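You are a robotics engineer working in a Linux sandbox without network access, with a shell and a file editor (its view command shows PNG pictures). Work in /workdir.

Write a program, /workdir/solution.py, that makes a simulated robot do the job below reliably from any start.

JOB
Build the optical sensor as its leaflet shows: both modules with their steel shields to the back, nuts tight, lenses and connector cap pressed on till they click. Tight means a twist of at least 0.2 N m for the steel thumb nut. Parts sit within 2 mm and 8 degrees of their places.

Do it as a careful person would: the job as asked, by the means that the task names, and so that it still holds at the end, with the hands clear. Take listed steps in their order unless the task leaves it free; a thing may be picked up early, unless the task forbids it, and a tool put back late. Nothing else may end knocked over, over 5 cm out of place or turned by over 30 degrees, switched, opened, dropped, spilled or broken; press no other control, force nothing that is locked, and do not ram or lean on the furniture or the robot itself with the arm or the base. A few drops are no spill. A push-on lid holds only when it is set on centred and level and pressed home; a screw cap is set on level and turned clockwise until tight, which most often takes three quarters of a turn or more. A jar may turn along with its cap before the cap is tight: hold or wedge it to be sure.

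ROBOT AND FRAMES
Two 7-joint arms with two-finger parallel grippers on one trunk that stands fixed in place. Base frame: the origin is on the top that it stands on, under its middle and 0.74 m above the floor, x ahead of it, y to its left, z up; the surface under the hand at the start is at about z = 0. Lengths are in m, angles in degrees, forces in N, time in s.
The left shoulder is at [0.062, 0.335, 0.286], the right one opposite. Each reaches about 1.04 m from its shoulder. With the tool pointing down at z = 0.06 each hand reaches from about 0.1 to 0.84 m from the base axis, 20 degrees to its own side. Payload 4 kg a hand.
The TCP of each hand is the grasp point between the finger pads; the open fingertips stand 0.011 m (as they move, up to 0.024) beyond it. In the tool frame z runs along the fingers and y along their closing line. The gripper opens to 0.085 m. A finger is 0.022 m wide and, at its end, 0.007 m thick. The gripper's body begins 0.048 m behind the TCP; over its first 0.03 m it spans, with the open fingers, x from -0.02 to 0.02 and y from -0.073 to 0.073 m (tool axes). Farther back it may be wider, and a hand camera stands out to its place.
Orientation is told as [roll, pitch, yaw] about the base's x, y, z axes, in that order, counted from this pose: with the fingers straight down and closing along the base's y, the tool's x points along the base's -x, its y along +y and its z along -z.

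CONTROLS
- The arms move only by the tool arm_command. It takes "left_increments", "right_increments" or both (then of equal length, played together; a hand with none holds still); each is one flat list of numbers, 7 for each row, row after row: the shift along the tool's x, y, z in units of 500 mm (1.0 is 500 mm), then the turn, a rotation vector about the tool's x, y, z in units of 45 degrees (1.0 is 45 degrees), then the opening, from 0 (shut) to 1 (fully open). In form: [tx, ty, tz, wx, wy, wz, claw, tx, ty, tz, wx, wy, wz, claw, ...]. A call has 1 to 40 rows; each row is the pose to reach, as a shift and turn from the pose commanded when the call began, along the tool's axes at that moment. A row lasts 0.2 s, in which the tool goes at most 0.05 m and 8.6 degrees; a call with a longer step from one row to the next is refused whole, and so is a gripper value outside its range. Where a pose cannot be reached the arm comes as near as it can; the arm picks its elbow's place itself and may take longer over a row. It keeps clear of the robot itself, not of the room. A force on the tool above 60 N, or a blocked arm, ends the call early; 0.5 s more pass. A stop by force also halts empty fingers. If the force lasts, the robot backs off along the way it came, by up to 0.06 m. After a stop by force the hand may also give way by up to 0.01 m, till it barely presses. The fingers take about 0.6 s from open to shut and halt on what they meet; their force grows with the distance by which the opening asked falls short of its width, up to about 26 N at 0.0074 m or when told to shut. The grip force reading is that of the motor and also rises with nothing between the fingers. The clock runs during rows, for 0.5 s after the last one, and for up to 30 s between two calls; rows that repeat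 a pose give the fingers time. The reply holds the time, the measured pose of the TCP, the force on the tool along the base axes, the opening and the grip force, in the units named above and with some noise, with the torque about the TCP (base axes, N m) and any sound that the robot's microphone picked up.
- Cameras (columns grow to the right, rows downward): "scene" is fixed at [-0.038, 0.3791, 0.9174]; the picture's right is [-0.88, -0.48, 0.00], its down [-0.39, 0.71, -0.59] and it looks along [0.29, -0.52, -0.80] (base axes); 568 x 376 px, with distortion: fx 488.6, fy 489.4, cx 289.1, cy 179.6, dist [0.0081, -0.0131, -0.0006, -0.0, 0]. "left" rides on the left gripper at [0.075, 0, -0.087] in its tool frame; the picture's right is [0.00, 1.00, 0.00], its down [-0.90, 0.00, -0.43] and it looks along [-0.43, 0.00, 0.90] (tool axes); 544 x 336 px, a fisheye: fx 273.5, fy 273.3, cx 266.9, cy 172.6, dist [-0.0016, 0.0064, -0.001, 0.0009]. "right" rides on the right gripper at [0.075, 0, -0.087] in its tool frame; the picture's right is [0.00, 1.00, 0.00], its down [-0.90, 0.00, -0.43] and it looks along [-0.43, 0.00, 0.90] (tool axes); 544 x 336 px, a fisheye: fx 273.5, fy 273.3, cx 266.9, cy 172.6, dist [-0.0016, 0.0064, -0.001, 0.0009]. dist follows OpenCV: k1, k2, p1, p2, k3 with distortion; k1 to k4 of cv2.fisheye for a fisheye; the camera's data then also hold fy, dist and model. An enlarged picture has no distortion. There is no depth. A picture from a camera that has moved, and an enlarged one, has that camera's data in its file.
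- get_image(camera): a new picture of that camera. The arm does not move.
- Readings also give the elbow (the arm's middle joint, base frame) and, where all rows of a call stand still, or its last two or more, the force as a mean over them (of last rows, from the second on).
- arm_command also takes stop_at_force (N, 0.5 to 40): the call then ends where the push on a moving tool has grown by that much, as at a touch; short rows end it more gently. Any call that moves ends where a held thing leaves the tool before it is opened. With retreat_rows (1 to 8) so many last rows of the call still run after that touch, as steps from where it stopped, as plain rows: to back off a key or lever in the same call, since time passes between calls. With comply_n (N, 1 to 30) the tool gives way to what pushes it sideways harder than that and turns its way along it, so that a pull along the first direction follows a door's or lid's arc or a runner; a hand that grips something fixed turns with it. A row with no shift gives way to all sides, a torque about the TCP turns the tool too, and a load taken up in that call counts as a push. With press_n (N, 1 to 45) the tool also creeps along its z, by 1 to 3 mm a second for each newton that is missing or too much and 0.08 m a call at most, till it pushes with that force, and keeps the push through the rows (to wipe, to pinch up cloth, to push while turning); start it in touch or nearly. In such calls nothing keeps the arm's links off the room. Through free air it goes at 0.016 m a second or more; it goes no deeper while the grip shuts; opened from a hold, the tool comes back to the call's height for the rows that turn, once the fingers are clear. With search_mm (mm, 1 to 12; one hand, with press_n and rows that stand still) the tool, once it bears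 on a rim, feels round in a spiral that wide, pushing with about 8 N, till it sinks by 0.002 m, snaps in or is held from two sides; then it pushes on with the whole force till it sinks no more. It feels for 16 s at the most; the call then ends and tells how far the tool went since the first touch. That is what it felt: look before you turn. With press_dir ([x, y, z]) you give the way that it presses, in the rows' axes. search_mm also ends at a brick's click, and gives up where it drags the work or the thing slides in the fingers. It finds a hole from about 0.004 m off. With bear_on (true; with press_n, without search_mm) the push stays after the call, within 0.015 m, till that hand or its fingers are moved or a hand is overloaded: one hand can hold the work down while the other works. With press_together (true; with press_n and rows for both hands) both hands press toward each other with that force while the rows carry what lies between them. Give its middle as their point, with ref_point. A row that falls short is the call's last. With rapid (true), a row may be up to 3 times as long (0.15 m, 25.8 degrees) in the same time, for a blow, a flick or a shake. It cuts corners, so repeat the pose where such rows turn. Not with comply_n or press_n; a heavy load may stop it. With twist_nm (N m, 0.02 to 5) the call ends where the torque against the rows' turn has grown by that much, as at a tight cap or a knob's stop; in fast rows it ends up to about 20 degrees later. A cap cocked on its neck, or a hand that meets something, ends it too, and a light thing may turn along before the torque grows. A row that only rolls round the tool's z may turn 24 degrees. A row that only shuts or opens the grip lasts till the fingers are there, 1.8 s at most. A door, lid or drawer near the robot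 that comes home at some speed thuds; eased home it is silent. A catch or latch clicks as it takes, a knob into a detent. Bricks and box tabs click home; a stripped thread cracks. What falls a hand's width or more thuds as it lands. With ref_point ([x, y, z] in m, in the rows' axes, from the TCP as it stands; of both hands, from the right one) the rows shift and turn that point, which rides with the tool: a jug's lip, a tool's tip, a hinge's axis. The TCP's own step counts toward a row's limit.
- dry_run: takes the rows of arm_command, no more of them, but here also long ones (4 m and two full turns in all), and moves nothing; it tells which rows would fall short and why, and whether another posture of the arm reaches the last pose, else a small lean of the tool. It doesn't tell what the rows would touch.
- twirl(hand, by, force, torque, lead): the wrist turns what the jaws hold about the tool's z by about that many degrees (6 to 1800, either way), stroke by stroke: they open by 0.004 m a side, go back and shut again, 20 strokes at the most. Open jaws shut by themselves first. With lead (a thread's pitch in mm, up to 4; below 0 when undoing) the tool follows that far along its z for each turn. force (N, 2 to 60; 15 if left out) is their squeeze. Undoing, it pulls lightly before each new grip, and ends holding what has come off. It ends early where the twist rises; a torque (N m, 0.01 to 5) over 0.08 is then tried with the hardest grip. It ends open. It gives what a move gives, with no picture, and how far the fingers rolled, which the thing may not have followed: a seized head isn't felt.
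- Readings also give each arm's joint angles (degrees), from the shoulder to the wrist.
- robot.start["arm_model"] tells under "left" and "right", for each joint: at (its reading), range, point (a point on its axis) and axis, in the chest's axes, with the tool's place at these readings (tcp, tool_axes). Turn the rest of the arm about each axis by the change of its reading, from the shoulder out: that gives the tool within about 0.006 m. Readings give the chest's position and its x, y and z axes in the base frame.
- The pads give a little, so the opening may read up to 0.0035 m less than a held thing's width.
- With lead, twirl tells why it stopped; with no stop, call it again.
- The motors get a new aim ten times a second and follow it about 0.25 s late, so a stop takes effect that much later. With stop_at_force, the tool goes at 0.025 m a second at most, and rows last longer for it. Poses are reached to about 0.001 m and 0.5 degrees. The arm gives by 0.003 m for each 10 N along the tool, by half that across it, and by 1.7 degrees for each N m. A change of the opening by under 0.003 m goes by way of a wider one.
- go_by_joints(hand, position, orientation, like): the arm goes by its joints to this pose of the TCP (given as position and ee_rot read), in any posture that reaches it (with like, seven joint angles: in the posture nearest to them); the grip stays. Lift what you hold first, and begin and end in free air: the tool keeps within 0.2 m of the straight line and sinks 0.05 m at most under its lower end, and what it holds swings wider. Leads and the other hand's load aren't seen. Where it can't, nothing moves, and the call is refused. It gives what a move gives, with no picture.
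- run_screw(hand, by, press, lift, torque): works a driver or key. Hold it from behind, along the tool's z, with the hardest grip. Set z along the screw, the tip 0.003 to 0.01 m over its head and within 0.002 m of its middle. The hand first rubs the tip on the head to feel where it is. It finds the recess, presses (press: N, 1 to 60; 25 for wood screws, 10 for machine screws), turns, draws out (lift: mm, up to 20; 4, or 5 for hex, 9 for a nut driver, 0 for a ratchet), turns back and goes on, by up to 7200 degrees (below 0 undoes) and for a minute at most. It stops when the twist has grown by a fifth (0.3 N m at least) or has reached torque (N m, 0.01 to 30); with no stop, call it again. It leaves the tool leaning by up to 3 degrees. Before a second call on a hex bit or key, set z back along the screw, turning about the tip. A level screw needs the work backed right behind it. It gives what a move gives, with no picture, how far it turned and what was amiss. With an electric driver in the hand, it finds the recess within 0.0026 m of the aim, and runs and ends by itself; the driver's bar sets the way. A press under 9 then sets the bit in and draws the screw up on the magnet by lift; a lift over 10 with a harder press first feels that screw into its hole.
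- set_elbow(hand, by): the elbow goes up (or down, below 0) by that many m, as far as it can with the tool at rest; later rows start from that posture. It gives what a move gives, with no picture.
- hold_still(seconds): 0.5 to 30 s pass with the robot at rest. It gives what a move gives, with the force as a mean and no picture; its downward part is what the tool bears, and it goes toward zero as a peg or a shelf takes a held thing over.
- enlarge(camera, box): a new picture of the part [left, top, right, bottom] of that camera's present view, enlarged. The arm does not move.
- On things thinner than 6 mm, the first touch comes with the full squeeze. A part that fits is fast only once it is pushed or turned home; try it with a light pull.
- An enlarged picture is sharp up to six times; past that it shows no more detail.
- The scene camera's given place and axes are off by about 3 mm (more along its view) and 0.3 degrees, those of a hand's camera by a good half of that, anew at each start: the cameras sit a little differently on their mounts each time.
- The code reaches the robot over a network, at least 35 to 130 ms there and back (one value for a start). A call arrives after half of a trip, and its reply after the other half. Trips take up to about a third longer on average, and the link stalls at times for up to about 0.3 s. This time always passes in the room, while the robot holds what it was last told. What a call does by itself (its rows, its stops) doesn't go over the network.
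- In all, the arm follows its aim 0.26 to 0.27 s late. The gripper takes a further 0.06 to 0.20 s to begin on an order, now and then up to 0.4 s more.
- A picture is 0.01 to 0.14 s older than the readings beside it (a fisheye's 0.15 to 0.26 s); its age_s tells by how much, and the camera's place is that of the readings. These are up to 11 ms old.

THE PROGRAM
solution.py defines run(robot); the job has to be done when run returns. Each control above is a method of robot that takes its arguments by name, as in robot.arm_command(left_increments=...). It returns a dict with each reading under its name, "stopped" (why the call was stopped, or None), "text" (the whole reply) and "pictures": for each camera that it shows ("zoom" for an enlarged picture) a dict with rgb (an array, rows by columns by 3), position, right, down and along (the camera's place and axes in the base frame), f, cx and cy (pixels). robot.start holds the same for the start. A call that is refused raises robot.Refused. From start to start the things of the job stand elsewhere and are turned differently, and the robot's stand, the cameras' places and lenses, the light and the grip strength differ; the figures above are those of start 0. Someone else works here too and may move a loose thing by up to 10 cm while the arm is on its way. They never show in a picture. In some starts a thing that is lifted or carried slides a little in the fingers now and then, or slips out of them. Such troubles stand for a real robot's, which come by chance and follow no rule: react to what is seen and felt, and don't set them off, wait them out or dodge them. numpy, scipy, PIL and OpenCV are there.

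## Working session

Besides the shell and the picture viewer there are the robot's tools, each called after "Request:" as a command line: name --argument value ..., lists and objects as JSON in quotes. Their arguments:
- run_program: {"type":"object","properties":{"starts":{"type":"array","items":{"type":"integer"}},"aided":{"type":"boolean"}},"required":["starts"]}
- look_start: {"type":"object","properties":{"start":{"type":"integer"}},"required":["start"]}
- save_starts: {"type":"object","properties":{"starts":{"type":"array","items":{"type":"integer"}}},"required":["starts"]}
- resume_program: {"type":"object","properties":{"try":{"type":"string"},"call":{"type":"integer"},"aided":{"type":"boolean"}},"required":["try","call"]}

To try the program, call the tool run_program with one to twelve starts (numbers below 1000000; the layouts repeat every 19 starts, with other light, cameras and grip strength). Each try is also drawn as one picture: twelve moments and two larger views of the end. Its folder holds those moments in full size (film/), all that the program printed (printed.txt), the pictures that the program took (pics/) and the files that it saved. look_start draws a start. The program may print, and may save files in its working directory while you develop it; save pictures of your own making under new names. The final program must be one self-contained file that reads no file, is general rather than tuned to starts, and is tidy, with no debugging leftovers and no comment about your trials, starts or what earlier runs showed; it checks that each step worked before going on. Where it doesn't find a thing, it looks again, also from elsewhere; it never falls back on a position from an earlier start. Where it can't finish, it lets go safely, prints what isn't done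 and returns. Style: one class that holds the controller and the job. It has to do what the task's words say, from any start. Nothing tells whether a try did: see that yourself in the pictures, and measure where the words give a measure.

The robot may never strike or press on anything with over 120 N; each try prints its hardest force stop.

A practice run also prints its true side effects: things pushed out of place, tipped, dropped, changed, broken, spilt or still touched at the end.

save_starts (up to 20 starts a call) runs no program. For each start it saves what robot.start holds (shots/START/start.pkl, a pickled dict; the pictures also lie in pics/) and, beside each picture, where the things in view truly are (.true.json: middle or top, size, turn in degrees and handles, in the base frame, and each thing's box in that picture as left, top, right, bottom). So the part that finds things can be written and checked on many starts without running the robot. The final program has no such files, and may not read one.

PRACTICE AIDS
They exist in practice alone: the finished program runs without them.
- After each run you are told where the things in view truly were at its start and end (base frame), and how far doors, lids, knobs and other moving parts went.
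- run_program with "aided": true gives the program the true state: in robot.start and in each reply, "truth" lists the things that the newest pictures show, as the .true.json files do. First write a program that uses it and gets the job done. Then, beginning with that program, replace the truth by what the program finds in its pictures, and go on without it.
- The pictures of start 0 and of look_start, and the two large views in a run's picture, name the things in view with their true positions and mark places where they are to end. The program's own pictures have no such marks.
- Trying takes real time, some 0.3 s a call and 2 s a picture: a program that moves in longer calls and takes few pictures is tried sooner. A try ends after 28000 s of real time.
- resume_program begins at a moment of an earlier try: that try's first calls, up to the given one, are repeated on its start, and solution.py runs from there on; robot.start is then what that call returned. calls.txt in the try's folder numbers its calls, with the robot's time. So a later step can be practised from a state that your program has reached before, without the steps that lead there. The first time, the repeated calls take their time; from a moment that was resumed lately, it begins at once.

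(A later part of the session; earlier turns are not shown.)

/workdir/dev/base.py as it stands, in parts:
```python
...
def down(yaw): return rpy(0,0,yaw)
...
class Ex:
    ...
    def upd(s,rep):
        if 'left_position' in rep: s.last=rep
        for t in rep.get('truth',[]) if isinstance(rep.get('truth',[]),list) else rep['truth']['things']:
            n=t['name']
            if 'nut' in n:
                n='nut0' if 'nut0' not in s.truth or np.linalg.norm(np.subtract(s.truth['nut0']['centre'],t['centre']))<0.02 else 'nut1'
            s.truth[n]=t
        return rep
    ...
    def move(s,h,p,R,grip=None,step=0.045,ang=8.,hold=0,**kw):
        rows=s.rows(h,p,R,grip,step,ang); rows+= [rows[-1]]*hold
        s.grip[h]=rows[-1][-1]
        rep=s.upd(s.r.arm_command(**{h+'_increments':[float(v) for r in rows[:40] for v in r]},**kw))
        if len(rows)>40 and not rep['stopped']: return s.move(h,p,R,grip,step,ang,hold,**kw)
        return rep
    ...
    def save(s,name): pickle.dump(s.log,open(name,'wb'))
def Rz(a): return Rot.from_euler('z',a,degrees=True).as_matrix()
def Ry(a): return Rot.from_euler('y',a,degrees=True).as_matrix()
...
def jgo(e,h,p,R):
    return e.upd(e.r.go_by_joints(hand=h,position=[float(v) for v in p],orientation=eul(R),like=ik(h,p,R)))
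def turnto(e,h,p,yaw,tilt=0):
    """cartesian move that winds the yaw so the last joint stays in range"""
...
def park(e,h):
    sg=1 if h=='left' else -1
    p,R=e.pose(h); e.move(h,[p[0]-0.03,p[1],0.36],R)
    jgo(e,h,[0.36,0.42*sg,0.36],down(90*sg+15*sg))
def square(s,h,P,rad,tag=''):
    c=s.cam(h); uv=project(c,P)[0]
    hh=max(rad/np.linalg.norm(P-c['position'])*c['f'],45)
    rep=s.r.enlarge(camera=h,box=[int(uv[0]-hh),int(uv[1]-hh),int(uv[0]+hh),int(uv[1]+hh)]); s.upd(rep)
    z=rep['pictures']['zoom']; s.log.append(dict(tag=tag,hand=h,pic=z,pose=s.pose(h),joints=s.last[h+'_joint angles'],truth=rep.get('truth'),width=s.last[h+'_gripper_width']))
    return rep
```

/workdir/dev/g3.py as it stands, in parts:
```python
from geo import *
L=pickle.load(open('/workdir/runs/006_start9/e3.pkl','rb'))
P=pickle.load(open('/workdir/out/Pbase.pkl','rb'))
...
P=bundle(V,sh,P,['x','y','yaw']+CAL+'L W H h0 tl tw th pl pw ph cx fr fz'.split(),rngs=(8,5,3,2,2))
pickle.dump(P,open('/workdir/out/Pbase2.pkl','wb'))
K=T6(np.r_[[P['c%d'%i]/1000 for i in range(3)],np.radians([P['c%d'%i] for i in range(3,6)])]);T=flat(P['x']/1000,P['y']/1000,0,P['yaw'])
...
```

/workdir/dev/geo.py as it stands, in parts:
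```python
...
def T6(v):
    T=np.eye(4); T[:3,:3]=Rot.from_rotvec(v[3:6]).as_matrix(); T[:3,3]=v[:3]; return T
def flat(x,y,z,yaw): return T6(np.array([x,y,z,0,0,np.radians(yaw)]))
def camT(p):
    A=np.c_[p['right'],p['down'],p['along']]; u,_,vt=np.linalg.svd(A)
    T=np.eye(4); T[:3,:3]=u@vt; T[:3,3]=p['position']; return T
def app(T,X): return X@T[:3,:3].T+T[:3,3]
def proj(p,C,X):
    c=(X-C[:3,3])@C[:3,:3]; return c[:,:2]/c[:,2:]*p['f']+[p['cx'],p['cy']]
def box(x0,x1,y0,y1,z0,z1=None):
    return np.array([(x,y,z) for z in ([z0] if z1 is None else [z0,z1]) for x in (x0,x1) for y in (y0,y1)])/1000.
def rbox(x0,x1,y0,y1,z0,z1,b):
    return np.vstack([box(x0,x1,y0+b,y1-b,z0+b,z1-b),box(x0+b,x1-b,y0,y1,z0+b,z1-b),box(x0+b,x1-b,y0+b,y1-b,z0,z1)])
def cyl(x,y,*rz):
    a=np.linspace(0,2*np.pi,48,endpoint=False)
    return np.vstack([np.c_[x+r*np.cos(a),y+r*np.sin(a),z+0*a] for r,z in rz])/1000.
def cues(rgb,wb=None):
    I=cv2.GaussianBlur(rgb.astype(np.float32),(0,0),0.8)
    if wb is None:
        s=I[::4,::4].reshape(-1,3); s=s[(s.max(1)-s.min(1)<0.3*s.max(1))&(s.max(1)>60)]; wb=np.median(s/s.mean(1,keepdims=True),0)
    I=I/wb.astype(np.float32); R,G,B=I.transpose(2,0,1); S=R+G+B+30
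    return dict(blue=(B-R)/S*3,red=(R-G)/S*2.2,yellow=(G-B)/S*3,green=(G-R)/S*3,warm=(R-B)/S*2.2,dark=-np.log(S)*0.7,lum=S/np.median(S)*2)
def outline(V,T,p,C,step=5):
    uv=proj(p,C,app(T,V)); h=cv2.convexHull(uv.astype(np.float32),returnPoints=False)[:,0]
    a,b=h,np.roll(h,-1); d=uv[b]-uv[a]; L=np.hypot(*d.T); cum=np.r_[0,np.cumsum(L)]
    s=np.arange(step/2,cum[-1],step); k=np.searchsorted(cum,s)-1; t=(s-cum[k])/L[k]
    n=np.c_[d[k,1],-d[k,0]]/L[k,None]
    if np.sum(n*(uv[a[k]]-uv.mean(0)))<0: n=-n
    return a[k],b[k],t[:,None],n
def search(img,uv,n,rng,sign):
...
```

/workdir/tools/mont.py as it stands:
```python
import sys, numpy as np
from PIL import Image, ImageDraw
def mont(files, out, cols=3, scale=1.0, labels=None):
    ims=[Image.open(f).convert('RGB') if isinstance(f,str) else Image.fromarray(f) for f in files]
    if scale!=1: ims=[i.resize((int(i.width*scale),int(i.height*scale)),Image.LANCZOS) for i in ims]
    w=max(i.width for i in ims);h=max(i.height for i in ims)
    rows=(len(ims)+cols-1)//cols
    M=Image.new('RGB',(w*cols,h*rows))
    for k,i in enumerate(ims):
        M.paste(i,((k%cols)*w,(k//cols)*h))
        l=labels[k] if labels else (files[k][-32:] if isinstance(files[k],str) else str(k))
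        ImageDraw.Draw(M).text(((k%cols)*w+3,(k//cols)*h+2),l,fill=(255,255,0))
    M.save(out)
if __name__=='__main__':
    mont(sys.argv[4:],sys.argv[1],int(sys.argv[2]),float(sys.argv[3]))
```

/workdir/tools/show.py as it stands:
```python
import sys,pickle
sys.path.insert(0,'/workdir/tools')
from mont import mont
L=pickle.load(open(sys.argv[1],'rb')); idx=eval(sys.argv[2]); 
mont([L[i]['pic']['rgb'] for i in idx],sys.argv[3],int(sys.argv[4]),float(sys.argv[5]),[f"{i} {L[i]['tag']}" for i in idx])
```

View /workdir/out/m1.png

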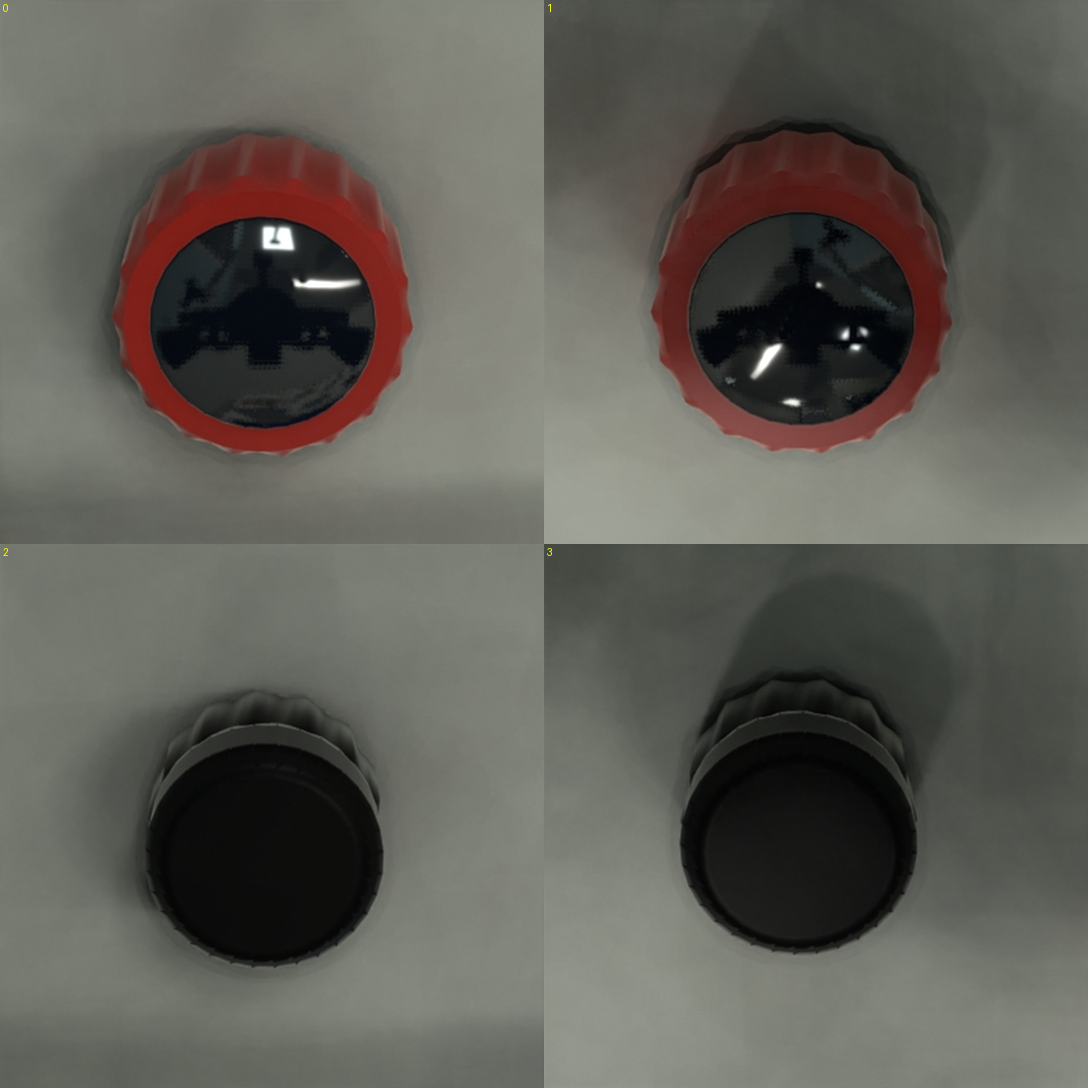

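```bash
cd /workdir; cat >> dev/geo.py <<'E'
def multi(items,P,free,rngs=(5,3,2,1.5),thr=0.08,verbose=True):
    """items: (view, prefix, shapes)"""
    P=dict(P); Cs=[camT(v['pic']) for v,_,_ in items]; Q=[cues(v['pic']['rgb']) for v,_,_ in items]
    def pose(P,n): return flat(P[n+'x']/1000,P[n+'y']/1000,P['z']/1000,P[n+'yaw'])
    def corr(P): return T6(np.r_[[P['c%d'%i]/1000 for i in range(3)],np.radians([P['c%d'%i] for i in range(3,6)])])
    def pic(P,v): p=v['pic']; return dict(f=p['f']*(1+P.get('df',0)/100),cx=p['cx']+P.get('du',0),cy=p['cy']+P.get('dv',0))
    for rng in rngs:
        obs=[]
        for j,(v,nm,sh) in enumerate(items):
            C=Cs[j]@corr(P); p=pic(P,v); T=pose(P,nm)
            for k,(V,cue,sg) in enumerate(sh(P)):
                a,b,t,n=outline(V,T,p,C,7); uv=proj(p,C,app(T,V[a]*(1-t)+V[b]*t))
                if not len(uv): continue
                d,g=search(Q[j][cue],uv,n,rng*max(1,p['f']/800),sg); m=g>thr
                obs.append((j,k,a[m],b[m],t[m],n[m],(uv+n*d[:,None])[m]))
        sc=[np.linalg.norm(Cs[j][:3,3]-pose(P,nm)[:3,3])/v['pic']['f']*1e4 for j,(v,nm,_) in enumerate(items)]
        def res(x,split=False):
            Pn={**P,**dict(zip(free,x))};K=corr(Pn);CC=[c@K for c in Cs];S={}
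            for _,nm,sh in items:
                if nm not in S: S[nm]=(sh(Pn),pose(Pn,nm))
            r=[]
            for j,k,a,b,t,n,q in obs:
                s,T=S[items[j][1]];V=s[k][0]
                r.append(np.sum((proj(pic(Pn,items[j][0]),CC[j],app(T,V[a]*(1-t)+V[b]*t))-q)*n,1)*sc[j])
            return r if split else np.r_[np.concatenate(r),(x-x0)*0.02]
        x0=np.array([P[k] for k in free],float)
        o=least_squares(res,x0,loss='cauchy',f_scale=max(1,rng/2),max_nfev=8)
        P.update(zip(free,o.x))
    r=res(o.x,True)
    if verbose:
        print({k:round(float(P[k]),2) for k in free})
        print('per view mad (0.1mm)',np.array([np.median(np.abs(np.concatenate([q for q,ob in zip(r,obs) if ob[0]==j]))) for j in range(len(items))]).round(1))
    return P
E
cat > dev/g4.py <<'E'
from geo import *
L=pickle.load(open('/workdir/runs/006_start9/e3.pkl','rb'))
B=pickle.load(open('/workdir/out/Pbase2.pkl','rb'))
P={k:B[k] for k in CAL}; P.update(z=0,df=0,du=0,dv=0)
def put(n,x,y,yaw): P.update({n+'x':x,n+'y':y,n+'yaw':yaw})
put('B',252.51,-175.05,-94.29);put('H',467.54,-35.78,-94.66);put('M',227.26,-43.28,120.59);put('F',324.23,-155.52,133.05);put('L',354,-99,0);put('C',391,-145,0)
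P.update(BL=63.7,BW=27.8,BH=7.8,Bh=4.75,ph=11.3,pl=35,pw=19,ro=15.1,ri=8.9,ma=7.25,ml=12.8,MH=6,sw=5.7,s0=2,s1=11.2,sz=7,dy=-4,dr=2.8,dz=6.8,fa=3.9,fl=16.5,FH=15,lr=8.7,LH=16,cr=9.3,CH=14)
shB=lambda P:[(rbox(-P['BL'],P['BL'],-P['BW'],P['BW'],P['Bh'],P['BH'],1),'blue',1),(box(-P['pl'],P['pl'],-P['pw'],P['pw'],P['ph']),'blue',-1)]
shH=lambda P:[(cyl(s*19,0,(P['ro'],30)),'warm',1) for s in (1,-1)]+[(box(-64,64,-28,28,30),'lum',0)]
shM=lambda P:[(rbox(-P['ma'],P['ma'],-P['ml'],P['ml'],P['MH']-2,P['MH'],0.7),'red',1),(box(-P['sw'],P['sw'],P['s0'],P['s1'],P['sz']),'red',-1),(cyl(0,P['dy'],(P['dr'],P['dz'])),'red',-1)]
shF=lambda P:[(rbox(-P['fa'],P['fa'],-P['fl'],P['fl'],P['FH']-2,P['FH'],0.7),'dark',1)]
shL=lambda P:[(cyl(0,0,(P['lr'],P['LH'])),'red',-1)]
shC=lambda P:[(cyl(0,0,(P['cr'],P['CH'])),'dark',1)]
it=[(L[i],'L',shL) for i in (21,22,23)]+[(L[i],'C',shC) for i in (24,25,26)]
P=multi(it,P,'Lx Ly lr LH Cx Cy cr CH'.split(),rngs=(12,8,5,3))
it+=[(L[i],'B',shB) for i in range(13)]+[(L[i],'H',shH) for i in range(27,31)]+[(L[i],'M',shM) for i in range(13,17)]+[(L[i],'F',shF) for i in range(17,21)]
free=[k for k in P if k not in ('Lyaw','Cyaw','df','du','dv')]
P=multi(it,P,free,rngs=(3,2))
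P=multi(it,P,free+['df','du','dv'],rngs=(2,2))
pickle.dump(P,open('/workdir/out/Pall.pkl','wb'))
E
cd dev; time python3 g4.py
```

```text
{'Lx': 354.28, 'Ly': -99.42, 'lr': 9.01, 'LH': 16.26, 'Cx': 391.51, 'Cy': -145.74, 'cr': 9.65, 'CH': 12.97}
per view mad (0.1mm) [0.9 0.9 2.6 1.  0.5 0.5]
{'c0': 0.63, 'c1': -1.13, 'c2': -0.13, 'c3': -0.29, 'c4': 0.13, 'c5': 0.08, 'z': -0.03, 'Bx': 252.48, 'By': -175.1, 'Byaw': -94.29, 'Hx': 467.53, 'Hy': -35.79, 'Hyaw': -94.69, 'Mx': 227.24, 'My': -43.32, 'Myaw': 120.5, 'Fx': 324.32, 'Fy': -155.49, 'Fyaw': 133.04, 'Lx': 354.29, 'Ly': -99.43, 'Cx': 391.51, 'Cy': -145.73, 'BL': 63.62, 'BW': 27.75, 'BH': 8.03, 'Bh': 4.87, 'ph': 11.53, 'pl': 34.99, 'pw': 19.1, 'ro': 15.12, 'ri': 8.9, 'ma': 7.22, 'ml': 12.8, 'MH': 6.25, 'sw': 5.73, 's0': 2.01, 's1': 11.19, 'sz': 7.24, 'dy': -4.05, 'dr': 2.76, 'dz': 7.22, 'fa': 3.67, 'fl': 16.43, 'FH': 15.34, 'lr': 8.98, 'LH': 16.65, 'cr': 9.65, 'CH': 13.43}
per view mad (0.1mm) [0.6 1.  2.7 0.9 0.4 0.5 1.9 1.1 1.4 0.8 2.  0.9 2.2 0.7 0.3 0.5 0.5 1.6 1.5 0.9 1.1 0.8 0.9 0.7 0.6 0.9 0.6 0.4 3.9 0.3 0.3]
{'c0': 0.75, 'c1': -0.04, 'c2': -0.97, 'c3': 0.09, 'c4': 0.07, 'c5': 0.06, 'z': 0.22, 'Bx': 252.48, 'By': -175.05, 'Byaw': -94.26, 'Hx': 467.54, 'Hy': -35.77, 'Hyaw': -94.67, 'Mx': 227.24, 'My': -43.33, 'Myaw': 120.49, 'Fx': 324.31, 'Fy': -155.51, 'Fyaw': 133.07, 'Lx': 354.29, 'Ly': -99.42, 'Cx': 391.51, 'Cy': -145.73, 'BL': 63.71, 'BW': 27.82, 'BH': 7.67, 'Bh': 4.73, 'ph': 11.37, 'pl': 34.95, 'pw': 19.12, 'ro': 15.13, 'ri': 8.9, 'ma': 7.21, 'ml': 12.78, 'MH': 6.74, 'sw': 5.71, 's0': 2.01, 's1': 11.16, 'sz': 7.75, 'dy': -4.04, 'dr': 2.75, 'dz': 7.73, 'fa': 3.67, 'fl': 16.36, 'FH': 15.93, 'lr': 8.95, 'LH': 17.22, 'cr': 9.63, 'CH': 13.96, 'df': 0.29, 'du': -0.32, 'dv': -1.1}
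per view mad (0.1mm) [0.7 1.1 2.5 0.8 0.3 0.5 1.2 1.2 1.5 0.7 1.4 0.9 1.7 0.5 0.4 0.4 0.7 1.8 1.5 0.9 0.7 0.7 1.1 0.8 0.6 0.8 0.5 0.5 3.6 0.3 0.4]
real	0m17.880s
user	0m19.639s
sys	0m0.873s
```

```bash
cd /workdir; cat > dev/e4.py <<'E'
def run(robot):
    np.set_printoptions(precision=2,suppress=True,linewidth=200)
    e=Ex(robot); park(e,'left'); park(e,'right')
    e.upd(robot.get_image(camera='scene'))
    h='left'
    cp,cR=np.array([0.3,0.08,0.30]),down(30)
    jgo(e,h,cp,cR)
    def err(tag,rep):
        p,R=e.pose(h); print(tag,'err mm',(p-cp)*1000,'deg',Rot.from_matrix(R@cR.T).as_rotvec(degrees=True),'F',rep[h+'_contact_force'],rep['stopped'],rep['t'])
    def cmd(p,R,g=1,step=0.045,hold=0,**kw):
        nonlocal cp,cR
        d=cR.T@(p-cp); w=Rot.from_matrix(cR.T@R).as_rotvec(degrees=True)
        n=max(1,int(np.ceil(max(np.linalg.norm(d)/step,np.linalg.norm(w)/8))))
        rows=[[*(d*k/n/0.5),*(w*k/n/45),g] for k in list(range(1,n+1))+[n]*hold]
        rep=e.upd(robot.arm_command(**{h+'_increments':[float(v) for r in rows for v in r]},**kw)); cp,cR=np.array(p),R; return rep
    err('jgo',e.last)
    err('still',e.upd(robot.hold_still(seconds=1)))
    err('zero',cmd(cp,cR))
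    err('down',cmd(cp-[0,0,0.2],cR))
    err('zero',cmd(cp,cR))
    err('still',e.upd(robot.hold_still(seconds=1)))
    for d in ([.3,0,0],[.3,0,0],[.3,0,0],[-.3,0,0],[-.3,0,0],[-.3,0,0],[0,.5,0],[0,.5,0],[0,-.5,0],[0,-.5,0],[0,0,-5],[0,0,-5],[0,0,-10],[0,0,5],[30,0,0],[0,-30,0],[-30,30,0]):
        err(str(d),cmd(cp+np.array(d)/1000,cR))
    err('yaw',cmd(cp,down(90))); err('zero',cmd(cp,cR)); err('yaw',cmd(cp,down(30),hold=3))
    for g in (1,0.7,0.47,0.28,0.0):
        p,R=e.pose(h)
        err('up',cmd(np.array([0.3,0.08,0.04]),cR,g,hold=4))
        square(e,h,e.pose(h)[0]+[0,0,-0.015],0.03+0.03*g,'fingers')
        rep=cmd(np.array([0.3,0.08,0.005]),cR,g,step=0.001,stop_at_force=2); err('touch',rep); print(g,rep[h+'_position'],rep[h+'_gripper_width'])
        if g==1: print(rep['text'])
        rep=e.upd(robot.hold_still(seconds=0.6)); print(rep[h+'_position'],rep[h+'_mean force'])
        p0=np.array(rep[h+'_position'])
        rep=e.upd(robot.arm_command(left_increments=[0,0,-0.01/0.5,0,0,0,g])); print('after 10 up',(np.array(rep[h+'_position'])-p0)*1000)
        cp,cR=e.pose(h)
    cmd(cp+[0,0,0.12],cR,1)
    # side views
    for n,y in (('red lens barrel',-60),('connector cap',-100),('nut1' if e.truth['nut1']['centre'][0]<0.4 else 'nut0',-60),('red emitter module',-90),('red emitter module',-40),('light baffle',-120),('sensor base',-100)):
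        c=np.array(e.truth[n]['centre']); R=down(y)@Ry(-40)
        along=R@[-0.43,0,0.9]; p=c-along*0.27-R@[0.075,0,-0.087]
        p0,Ra=e.pose(h)
        e.move(h,[p0[0],p0[1],0.16],Ra); e.move(h,[p[0],p[1],0.16],R); rep=e.move(h,p,R,hold=2); print(n,p,rep[h+'_position'],rep['stopped'])
        square(e,h,c,0.02,n)
    p0,Ra=e.pose(h);e.move(h,[p0[0],p0[1],0.16],Ra)
    T=e.truth['sensor base']; c=np.array(T['centre'])-Rz(T['yaw'])@[0.0195,0,0]; y=T['yaw']+180
    e.move(h,[0.3,0,0.16],down(0))
    turnto(e,h,[c[0],c[1],0.12],y); e.move(h,[c[0],c[1],0.022],down(y),step=0.02); rep=e.move(h,[c[0],c[1],0.022],down(y),grip=0,hold=3); print(rep[h+'_gripper_width'],rep[h+'_finger_force'])
    rep=e.move(h,[c[0],c[1],0.04],down(y),step=0.002,stop_at_force=10); print(rep['text'])
    rep=robot.hold_still(seconds=2);print(rep[h+'_mean force'])
    square(e,h,c,0.1,'held base')
    rep=e.move(h,[c[0],c[1],0.02],down(y),step=0.002,stop_at_force=3)
    p0,Ra=e.pose(h); e.move(h,p0,Ra,grip=1,hold=2); e.move(h,p0+[0,0,0.1],Ra)
    rep=robot.hold_still(seconds=2);print(rep[h+'_mean force'])
    e.save('e4.pkl')
E
cat dev/base.py dev/e4.py > solution.py
```

```text
(no output)
```

Request:
run_program --starts '[9]' --aided true

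```text
start 9: the program crashed; ended at 52 s after 33 calls; force stops 0; side effects: none; picture: runs/007_start9/film.png
truly, at the start (base frame, m): sensor base middle [0.251, -0.194, 0.028], turned -94.0 degrees; orange gasket middle [0.299, 0.202, 0.013], turned -82.0 degrees; circuit board middle [0.413, 0.175, 0.006], turned 70.0 degrees; light baffle middle [0.324, -0.155, 0.009], turned 133.0 degrees; sensor hood middle [0.468, -0.035, 0.015], turned -95.0 degrees; red emitter module middle [0.227, -0.043, 0.005], turned 120.0 degrees; yellow receiver module middle [0.193, 0.309, 0.005], turned 108.0 degrees; red lens barrel middle [0.354, -0.099, 0.009], turned 148.0 degrees; steel thumb nut middle [0.471, 0.077, 0.008], turned -160.0 degrees; yellow lens barrel middle [0.427, -0.272, 0.009], turned -149.0 degrees; steel thumb nut middle [0.358, 0.026, 0.008], turned 136.0 degrees; connector cap middle [0.391, -0.145, 0.009], turned -175.0 degrees; sensor leaflet middle [0.632, 0.051, 0.133], turned -90.0 degrees; gasket rest middle [0.299, 0.202, 0.005], turned -82.0 degrees
truly, at the end (base frame, m): sensor base middle [0.251, -0.194, 0.028], turned -94.0 degrees; orange gasket middle [0.299, 0.202, 0.013], turned -82.0 degrees; circuit board middle [0.413, 0.175, 0.006], turned 70.0 degrees; light baffle middle [0.324, -0.155, 0.009], turned 133.0 degrees; sensor hood middle [0.468, -0.035, 0.015], turned -95.0 degrees; red emitter module middle [0.227, -0.043, 0.005], turned 120.0 degrees; yellow receiver module middle [0.193, 0.309, 0.005], turned 108.0 degrees; red lens barrel middle [0.354, -0.099, 0.009], turned 148.0 degrees; steel thumb nut middle [0.471, 0.077, 0.008], turned -160.0 degrees; yellow lens barrel middle [0.427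, -0.272, 0.009], turned -149.0 degrees; steel thumb nut middle [0.358, 0.026, 0.008], turned 136.0 degrees; connector cap middle [0.391, -0.145, 0.009], turned -175.0 degrees; gasket rest middle [0.299, 0.202, 0.005], turned -82.0 degrees; sensor leaflet middle [0.632, 0.051, 0.133], turned -90.0 degrees
 deg [0.  0.  0.1] F [0.3, -0.4, -0.4] None 30.0
[0.3, 0, 0] err mm [ 0.6  0.2 -1.4] deg [0.  0.  0.1] F [0.1, -0.1, 1.1] None 30.9
[0.3, 0, 0] err mm [ 0.3  0.2 -1.5] deg [0.  0.  0.1] F [0.3, 0.1, -0.1] None 31.7
[-0.3, 0, 0] err mm [ 0.6  0.2 -1.4] deg [0.  0.  0.1] F [0.5, 0.5, 0.0] None 32.6
[-0.3, 0, 0] err mm [-0.4  0.  -0.5] deg [0.  0.  0.1] F [0.0, -0.2, 0.3] None 33.4
[-0.3, 0, 0] err mm [-0.1  0.1 -0.4] deg [0.  0.  0.1] F [-1.0, -0.7, -0.2] None 34.3
[0, 0.5, 0] err mm [-0.1 -0.4 -0.4] deg [0.  0.  0.1] F [-0.6, 0.5, -0.5] None 35.2
[0, 0.5, 0] err mm [-0.1 -0.9 -0.4] deg [0.  0.  0.1] F [-0.2, -0.5, 0.4] None 36.0
[0, -0.5, 0] err mm [-0.1 -0.4 -0.4] deg [0.  0.  0.1] F [-0.1, 0.3, 0.0] None 36.9
[0, -0.5, 0] err mm [0.2 0.  0.5] deg [0.  0.  0.1] F [0.0, 0.2, 0.2] None 37.8
[0, 0, -5] err mm [0.  0.5 0.7] deg [0.  0.  0.1] F [0.2, -0.6, -0.4] None 38.6
[0, 0, -5] err mm [0.3 0.3 0.1] deg [0.  0.  0.1] F [-0.3, -0.7, 0.1] None 39.5
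[0, 0, -10] err mm [0.2 0.1 0.9] deg [0.  0.  0.1] F [-0.2, -0.7, 0.3] None 40.4
[0, 0, 5] err mm [ 0.5 -0.6  0.3] deg [0.  0.  0.1] F [-0.1, -0.3, 0.0] None 41.2
[30, 0, 0] err mm [ 1.1 -1.1  0. ] deg [-0.01  0.22  0.1 ] F [0.4, 0.0, -0.5] None 42.1
[0, -30, 0] err mm [ 0.7 -0.7 -0.2] deg [0.09 0.05 0.1 ] F [0.1, 0.0, -0.9] None 43.0
[-30, 30, 0] err mm [1.5 1.2 0.1] deg [-0.17 -0.1   0.1 ] F [0.5, 0.6, 0.4] None 43.8
yaw err mm [-0.7 -0.2  0.1] deg [-0.2  0.2 -0.1] F [-0.2, 0.0, 0.0] None 46.1
zero err mm [-0.5 -0.2  0.1] deg [-0.2  0.1 -0.3] F [0.5, 0.1, 0.1] None 46.9
yaw err mm [ 0.1 -0.2  0. ] deg [-0.09 -0.05  0.1 ] F [0.3, 0.4, -0.8] None 49.8
up err mm [-0.5 -0.3 -0.1] deg [-0.09 -0.05  0.1 ] F [0.2, 0.4, -0.5] None 51.5
Traceback (most recent call last):
  File "solution.py", line 121, in run
    square(e,h,e.pose(h)[0]+[0,0,-0.015],0.03+0.03*g,'fingers')
    ~~~~~~^^^^^^^^^^^^^^^^^^^^^^^^^^^^^^^^^^^^^^^^^^^^^^^^^^^^^
  File "solution.py", line 91, in square
    rep=s.r.enlarge(camera=h,box=[int(uv[0]-hh),int(uv[1]-hh),int(uv[0]+hh),int(uv[1]+hh)]); s.upd(rep)
Refused: 353 is not a number from 0 to 336
```

```bash
cd /workdir; head -8 runs/007_start9/printed.txt; python3 - <<'E'
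s=open('dev/base.py').read()
s=s.replace("rep=s.r.enlarge(camera=h,box=[int(uv[0]-hh),int(uv[1]-hh),int(uv[0]+hh),int(uv[1]+hh)])","u=np.clip(uv[0],hh,544-hh); v=np.clip(uv[1],10,326); hv=min(hh,v,336-v)\n    rep=s.r.enlarge(camera=h,box=[int(u-hh),int(v-hv),int(u+hh),int(v+hv)])")
open('dev/base.py','w').write(s)
s=open('dev/e4.py').read()
a=s.index("    for d in ([.3"); b=s.index("    for g in (1,0.7")
s=s[:a]+'''    rs=np.random.RandomState(0)
    for k in range(6):
        tp=np.array([0.3,0.05,0.09])+rs.uniform(-1,1,3)*[0.03,0.05,0.02]; tR=down(rs.uniform(0,120))
        cmd(tp,tR); out=[]
        for i in range(6):
            p,R=e.pose(h); out.append(((p-tp)*1000).round(1).tolist())
            cmd(cp+(tp-p)*(1 if k%2 else 0.6),cR)
        print(k,out)
        out=[]
        for i in range(6):
            tp=tp-[0,0,0.003]; cmd(cp-[0,0,0.003],cR,step=0.001);p,R=e.pose(h); out.append(((p-tp)*1000).round(1).tolist())
        print(' descend',out)
    cmd(cp,down(30))
'''+s[b:]
open('dev/e4.py','w').write(s)
E
cat dev/base.py dev/e4.py > solution.py
```

```text
jgo err mm [ 0.2 -0.4  0. ] deg [-0.17 -0.1   0.  ] F [0.2, 0.9, 0.1] None 22.4
still err mm [0.4 0.1 0. ] deg [-0.17 -0.1   0.1 ] F [0.1, 0.4, 0.6] None 24.0
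zero err mm [0.4 0.1 0. ] deg [-0.17 -0.1   0.1 ] F [-0.3, 0.8, 0.3] None 24.9
down err mm [-0.5  0.2 -2.4] deg [0.  0.  0.1] F [-0.5, -0.6, 0.7] None 26.6
zero err mm [ 0.  -0.1 -2.5] deg [0.  0.  0.1] F [0.2, -0.5, 0.0] None 27.5
still err mm [ 0.  -0.2 -2.4] deg [0.  0.  0.1] F [0.0, -0.3, -0.4] None 29.1
[0.3, 0, 0] err mm [-0.1  0.  -1.5] deg [0.  0.  0.1] F [0.3, -0.4, -0.4] None 30.0
[0.3, 0, 0] err mm [ 0.6  0.2 -1.4] deg [0.  0.  0.1] F [0.1, -0.1, 1.1] None 30.9
```

Request:
run_program --starts '[9]' --aided true

```text
start 9: the program ran to its end; ended at 231 s after 156 calls; force stops 0; side effects: none; picture: runs/008_start9/film.png
truly, at the start (base frame, m): sensor base middle [0.251, -0.194, 0.028], turned -94.0 degrees; orange gasket middle [0.299, 0.202, 0.013], turned -82.0 degrees; circuit board middle [0.413, 0.175, 0.006], turned 70.0 degrees; light baffle middle [0.324, -0.155, 0.009], turned 133.0 degrees; sensor hood middle [0.468, -0.035, 0.015], turned -95.0 degrees; red emitter module middle [0.227, -0.043, 0.005], turned 120.0 degrees; yellow receiver module middle [0.193, 0.309, 0.005], turned 108.0 degrees; red lens barrel middle [0.354, -0.099, 0.009], turned 148.0 degrees; steel thumb nut middle [0.471, 0.077, 0.008], turned -160.0 degrees; yellow lens barrel middle [0.427, -0.272, 0.009], turned -149.0 degrees; steel thumb nut middle [0.358, 0.026, 0.008], turned 136.0 degrees; connector cap middle [0.391, -0.145, 0.009], turned -175.0 degrees; sensor leaflet middle [0.632, 0.051, 0.133], turned -90.0 degrees; gasket rest middle [0.299, 0.202, 0.005], turned -82.0 degrees
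truly, at the end (base frame, m): sensor base middle [0.25, -0.194, 0.028], turned -94.0 degrees; orange gasket middle [0.299, 0.202, 0.013], turned -82.0 degrees; circuit board middle [0.413, 0.175, 0.006], turned 70.0 degrees; light baffle middle [0.324, -0.155, 0.009], turned 133.0 degrees; sensor hood middle [0.468, -0.035, 0.015], turned -95.0 degrees; red emitter module middle [0.227, -0.043, 0.005], turned 120.0 degrees; yellow receiver module middle [0.193, 0.309, 0.005], turned 108.0 degrees; red lens barrel middle [0.354, -0.099, 0.009], turned 148.0 degrees; steel thumb nut middle [0.471, 0.077, 0.008], turned -160.0 degrees; yellow lens barrel middle [0.427, -0.272, 0.009], turned -149.0 degrees; steel thumb nut middle [0.358, 0.026, 0.008], turned 136.0 degrees; connector cap middle [0.391, -0.145, 0.009], turned -175.0 degrees; gasket rest middle [0.299, 0.202, 0.005], turned -82.0 degrees; sensor leaflet middle [0.632, 0.051, 0.133], turned -90.0 degrees
.1 -0.7] deg [0. 0. 0.] F [-0.3, -0.7, -0.6] None 148.8
touch err mm [ 0.4 -0.3 17.4] deg [0. 0. 0.] F [0.3, -0.1, 0.7] stopped in row 18 (left hand): the force on the tool changed by as much as was asked; the commanded pose now lies on the row's line, as far along as the tool got 153.3
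0.47 [0.3004, 0.0797, 0.0224] 0.0405
[0.3004, 0.0797, 0.0225] [0.27, 0.3, 0.26]
after 10 up [-0.1  0.1 10.5]
up err mm [0.3 0.  0.1] deg [0. 0. 0.] F [-0.4, -0.1, 0.1] None 157.1
touch err mm [-0.2  0.  19.1] deg [0.09 0.05 0.  ] F [0.3, 0.1, 0.7] stopped in row 19 (left hand): the force on the tool changed by as much as was asked; the commanded pose now lies on the row's line, as far along as the tool got 161.6
0.28 [0.2998, 0.08, 0.0241] 0.0233
[0.2999, 0.08, 0.0241] [-0.07, 0.13, 0.1]
after 10 up [-0.1  0.1  9.8]
up err mm [-0.3 -0.4  0.3] deg [0.48 0.17 0.  ] F [-0.2, -0.2, 1.0] None 165.4
touch err mm [ 0.6 -0.3 18.8] deg [0.48 0.17 0.  ] F [-0.5, 0.5, -0.6] stopped in row 19 (left hand): the force on the tool changed by as much as was asked; the commanded pose now lies on the row's line, as far along as the tool got 169.9
0.0 [0.3006, 0.0797, 0.0238] 0.0002
[0.3007, 0.0796, 0.0238] [-0.28, 0.15, 0.05]
after 10 up [-0.2  0.8  9.9]
red lens barrel [0.29 0.02 0.1 ] [0.2907, 0.0186, 0.1597] None
connector cap [ 0.41 -0.02  0.1 ] [0.413, -0.014, 0.1014] None
nut1 [0.29 0.14 0.1 ] [0.3237, 0.0976, 0.1604] None
red emitter module [0.23 0.09 0.1 ] [0.3127, 0.0953, 0.1589] None
red emitter module [0.13 0.04 0.1 ] [0.311, 0.0937, 0.1608] None
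light baffle [ 0.39 -0.04  0.1 ] [0.3918, -0.0397, 0.1026] None
sensor base [ 0.27 -0.06  0.12] [0.2736, -0.0647, 0.1208] None
0.0558 32.4
t: 219.2
left_position: [0.2545, -0.1754, 0.0408]
left_ee_rot: [-0.1, -0.2, 86.2]
left_contact_force: [0.5, 0.6, -5.3]
left_torque: [0.07, 0.03, 0.0]
left_gripper_width: 0.0558
left_finger_force: 32.2
left_joint angles: [99.9, 61.4, 60.4, 86.5, 123.7, -66.1, -114.6]
left_elbow: [0.0063, -0.038, 0.4792]
right_position: [0.3604, -0.4198, 0.3598]
right_ee_rot: [-0.1, 0.0, -104.8]
right_contact_force: [-0.3, 0.9, -0.8]
right_torque: [0.01, -0.03, 0.03]
right_gripper_width: 0.0852
right_finger_force: 0.1
right_joint angles: [-1.6, -0.2, 15.3, 97.0, 0.0, 83.3, 92.1]
right_elbow: [0.059, -0.3366, 0.7058]
left joints allow a turn about the tool's z of: [320.0, -60.0]
chest position: [-0.0, -0.0001, 0.2858]
chest axes: [[1.0, 0.0, 0.0], [0.0, 1.0, 0.0], [0.0, 0.0, 1.0]]
[0.01, -0.09, -5.16]
[-0.05, 0.02, -0.05]
```

```bash
cd /workdir; cat runs/008_start9/printed.txt | grep -v -E "^(right_|chest|left_elbow)"; python3 tools/show.py runs/008_start9/e4.pkl "[1,3,5,6,7,8,9,10,11]" out/m1.png 3 1
```

```text
jgo err mm [-0.3  0.  -0.5] deg [ 0.17  0.1  -0.1 ] F [-0.5, -0.3, -0.1] None 22.6
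still err mm [-0.1  0.2 -0.3] deg [ 0.09  0.05 -0.  ] F [-0.5, 0.6, 0.1] None 24.2
zero err mm [-0.1  0.2 -0.3] deg [ 0.09  0.05 -0.  ] F [0.8, -0.7, -0.3] None 25.1
down err mm [ 0.3  0.1 -2.3] deg [0.17 0.1  0.  ] F [-0.3, -0.9, 0.4] None 26.8
zero err mm [ 0.2 -0.1 -1.8] deg [ 0.09  0.05 -0.  ] F [0.4, 0.4, 0.2] None 27.6
still err mm [ 0.2 -0.1 -1.9] deg [ 0.09  0.05 -0.  ] F [0.0, -1.0, 0.5] None 29.3
0 [[0.3, -0.1, -0.9], [1.0, 0.4, 0.3], [-0.4, 0.8, -0.1], [-0.0, 0.4, -0.2], [-0.0, -0.8, -0.3], [-0.0, -0.7, -0.4]]
 descend [[-1.1, -0.3, 1.3], [-0.3, -0.1, 0.8], [-1.0, -0.3, 0.3], [-0.9, -0.1, 1.0], [-0.9, 0.3, 1.4], [-0.4, -0.0, 0.4]]
1 [[0.4, 0.1, -0.5], [0.2, 0.3, -0.6], [-0.7, 0.2, 0.6], [0.8, -0.6, 0.6], [-1.0, 0.8, 0.1], [-0.4, -0.7, -0.3]]
 descend [[1.2, -0.2, -0.8], [1.2, -0.5, -0.0], [0.8, 0.0, 0.5], [1.0, 0.3, -0.1], [1.1, 0.1, 0.7], [0.2, -0.8, 0.4]]
2 [[0.5, -0.5, 0.7], [-0.1, 0.2, -0.7], [-0.1, 0.2, -0.6], [-0.1, 0.2, -0.6], [0.2, 0.3, 0.4], [0.1, 0.4, 0.3]]
 descend [[-1.1, -0.2, -0.1], [-0.5, -0.7, 0.3], [-0.8, 0.2, -0.6], [-0.5, -0.4, 0.0], [-1.2, -0.7, -0.8], [-0.5, 0.6, -1.3]]
3 [[0.1, 0.2, -0.4], [-1.1, -0.2, 0.1], [0.7, -0.9, -1.0], [0.0, 0.6, 0.4], [0.4, -0.2, 0.5], [-0.1, 0.0, 0.4]]
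 descend [[-0.3, 0.7, -0.4], [0.0, -0.1, -0.5], [-0.5, 0.8, -0.2], [-0.4, 0.8, -0.3], [0.6, -0.7, -0.0], [0.0, 0.3, -0.6]]
4 [[-0.2, 0.3, -0.4], [-0.2, 0.5, -0.3], [-0.3, 0.5, -0.3], [0.1, -0.6, 0.6], [0.1, -0.5, -0.5], [0.2, -0.6, -0.4]]
 descend [[-0.1, -0.2, 0.8], [1.2, 0.2, 0.4], [-0.1, 0.5, 0.9], [0.7, 0.7, 0.7], [-0.0, -0.4, 0.5], [-0.0, -0.1, 1.1]]
5 [[0.9, -0.0, 0.1], [-0.8, 0.4, 0.3], [-0.3, 0.1, -0.9], [0.8, 0.5, 0.0], [-0.4, 0.2, -0.1], [-0.0, -0.8, 0.2]]
 descend [[-0.2, 0.1, -0.4], [-0.4, -0.8, 0.0], [-0.4, -0.4, 0.8], [-0.8, -0.6, 0.3], [0.2, -0.1, 0.3], [-0.7, -0.8, 1.1]]
up err mm [0.  2.  0.4] deg [-0.12 -0.19  0.2 ] F [-0.2, -0.6, 0.2] None 128.8
touch err mm [ 0.  -0.1  5.8] deg [-0.04 -0.14  0.2 ] F [0.3, 0.2, 0.8] stopped in row 30 (left hand): the force on the tool changed by as much as was asked; the commanded pose now lies on the row's line, as far along as the tool got 135.7
1 [0.3, 0.0799, 0.0108] 0.0851
t: 135.7
left_position: [0.3, 0.0799, 0.0108]
left_ee_rot: [-0.1, -0.1, 30.2]
left_contact_force: [0.3, 0.2, 0.8]
left_torque: [0.04, 0.0, -0.01]
left_gripper_width: 0.0851
left_finger_force: 0.2
left_joint angles: [46.0, 37.2, -0.1, 125.9, 0.5, 16.8, 103.3]
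left joints allow a turn about the tool's z of: [140.0, -350.0]
stopped in row 30 (left hand): the force on the tool changed by as much as was asked; the commanded pose now lies on the row's line, as far along as the tool got
[0.3, 0.0799, 0.0109] [-0.15, -0.02, 0.37]
after 10 up [-0.2 -0.3 10.4]
up err mm [ 0.  -0.1 -1.1] deg [0.09 0.05 0.  ] F [0.1, -0.7, 0.4] None 139.4
touch err mm [ 0.   0.3 14. ] deg [0.17 0.1  0.  ] F [-0.7, 0.0, -0.2] stopped in row 24 (left hand): the force on the tool changed by as much as was asked; the commanded pose now lies on the row's line, as far along as the tool got 145.1
0.7 [0.3, 0.0803, 0.019] 0.0592
[0.3001, 0.0802, 0.0191] [-0.5, 0.12, 0.49]
after 10 up [-0.6  0.4 11.1]
up err mm [ 0.4 -0.1 -0.7] deg [0. 0. 0.] F [-0.3, -0.7, -0.6] None 148.8
touch err mm [ 0.4 -0.3 17.4] deg [0. 0. 0.] F [0.3, -0.1, 0.7] stopped in row 18 (left hand): the force on the tool changed by as much as was asked; the commanded pose now lies on the row's line, as far along as the tool got 153.3
0.47 [0.3004, 0.0797, 0.0224] 0.0405
[0.3004, 0.0797, 0.0225] [0.27, 0.3, 0.26]
after 10 up [-0.1  0.1 10.5]
up err mm [0.3 0.  0.1] deg [0. 0. 0.] F [-0.4, -0.1, 0.1] None 157.1
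touch err mm [-0.2  0.  19.1] deg [0.09 0.05 0.  ] F [0.3, 0.1, 0.7] stopped in row 19 (left hand): the force on the tool changed by as much as was asked; the commanded pose now lies on the row's line, as far along as the tool got 161.6
0.28 [0.2998, 0.08, 0.0241] 0.0233
[0.2999, 0.08, 0.0241] [-0.07, 0.13, 0.1]
after 10 up [-0.1  0.1  9.8]
up err mm [-0.3 -0.4  0.3] deg [0.48 0.17 0.  ] F [-0.2, -0.2, 1.0] None 165.4
touch err mm [ 0.6 -0.3 18.8] deg [0.48 0.17 0.  ] F [-0.5, 0.5, -0.6] stopped in row 19 (left hand): the force on the tool changed by as much as was asked; the commanded pose now lies on the row's line, as far along as the tool got 169.9
0.0 [0.3006, 0.0797, 0.0238] 0.0002
[0.3007, 0.0796, 0.0238] [-0.28, 0.15, 0.05]
after 10 up [-0.2  0.8  9.9]
red lens barrel [0.29 0.02 0.1 ] [0.2907, 0.0186, 0.1597] None
connector cap [ 0.41 -0.02  0.1 ] [0.413, -0.014, 0.1014] None
nut1 [0.29 0.14 0.1 ] [0.3237, 0.0976, 0.1604] None
red emitter module [0.23 0.09 0.1 ] [0.3127, 0.0953, 0.1589] None
red emitter module [0.13 0.04 0.1 ] [0.311, 0.0937, 0.1608] None
light baffle [ 0.39 -0.04  0.1 ] [0.3918, -0.0397, 0.1026] None
sensor base [ 0.27 -0.06  0.12] [0.2736, -0.0647, 0.1208] None
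0.0558 32.4
t: 219.2
left_position: [0.2545, -0.1754, 0.0408]
left_ee_rot: [-0.1, -0.2, 86.2]
left_contact_force: [0.5, 0.6, -5.3]
left_torque: [0.07, 0.03, 0.0]
left_gripper_width: 0.0558
left_finger_force: 32.2
left_joint angles: [99.9, 61.4, 60.4, 86.5, 123.7, -66.1, -114.6]
left joints allow a turn about the tool's z of: [320.0, -60.0]
[0.01, -0.09, -5.16]
[-0.05, 0.02, -0.05]
```

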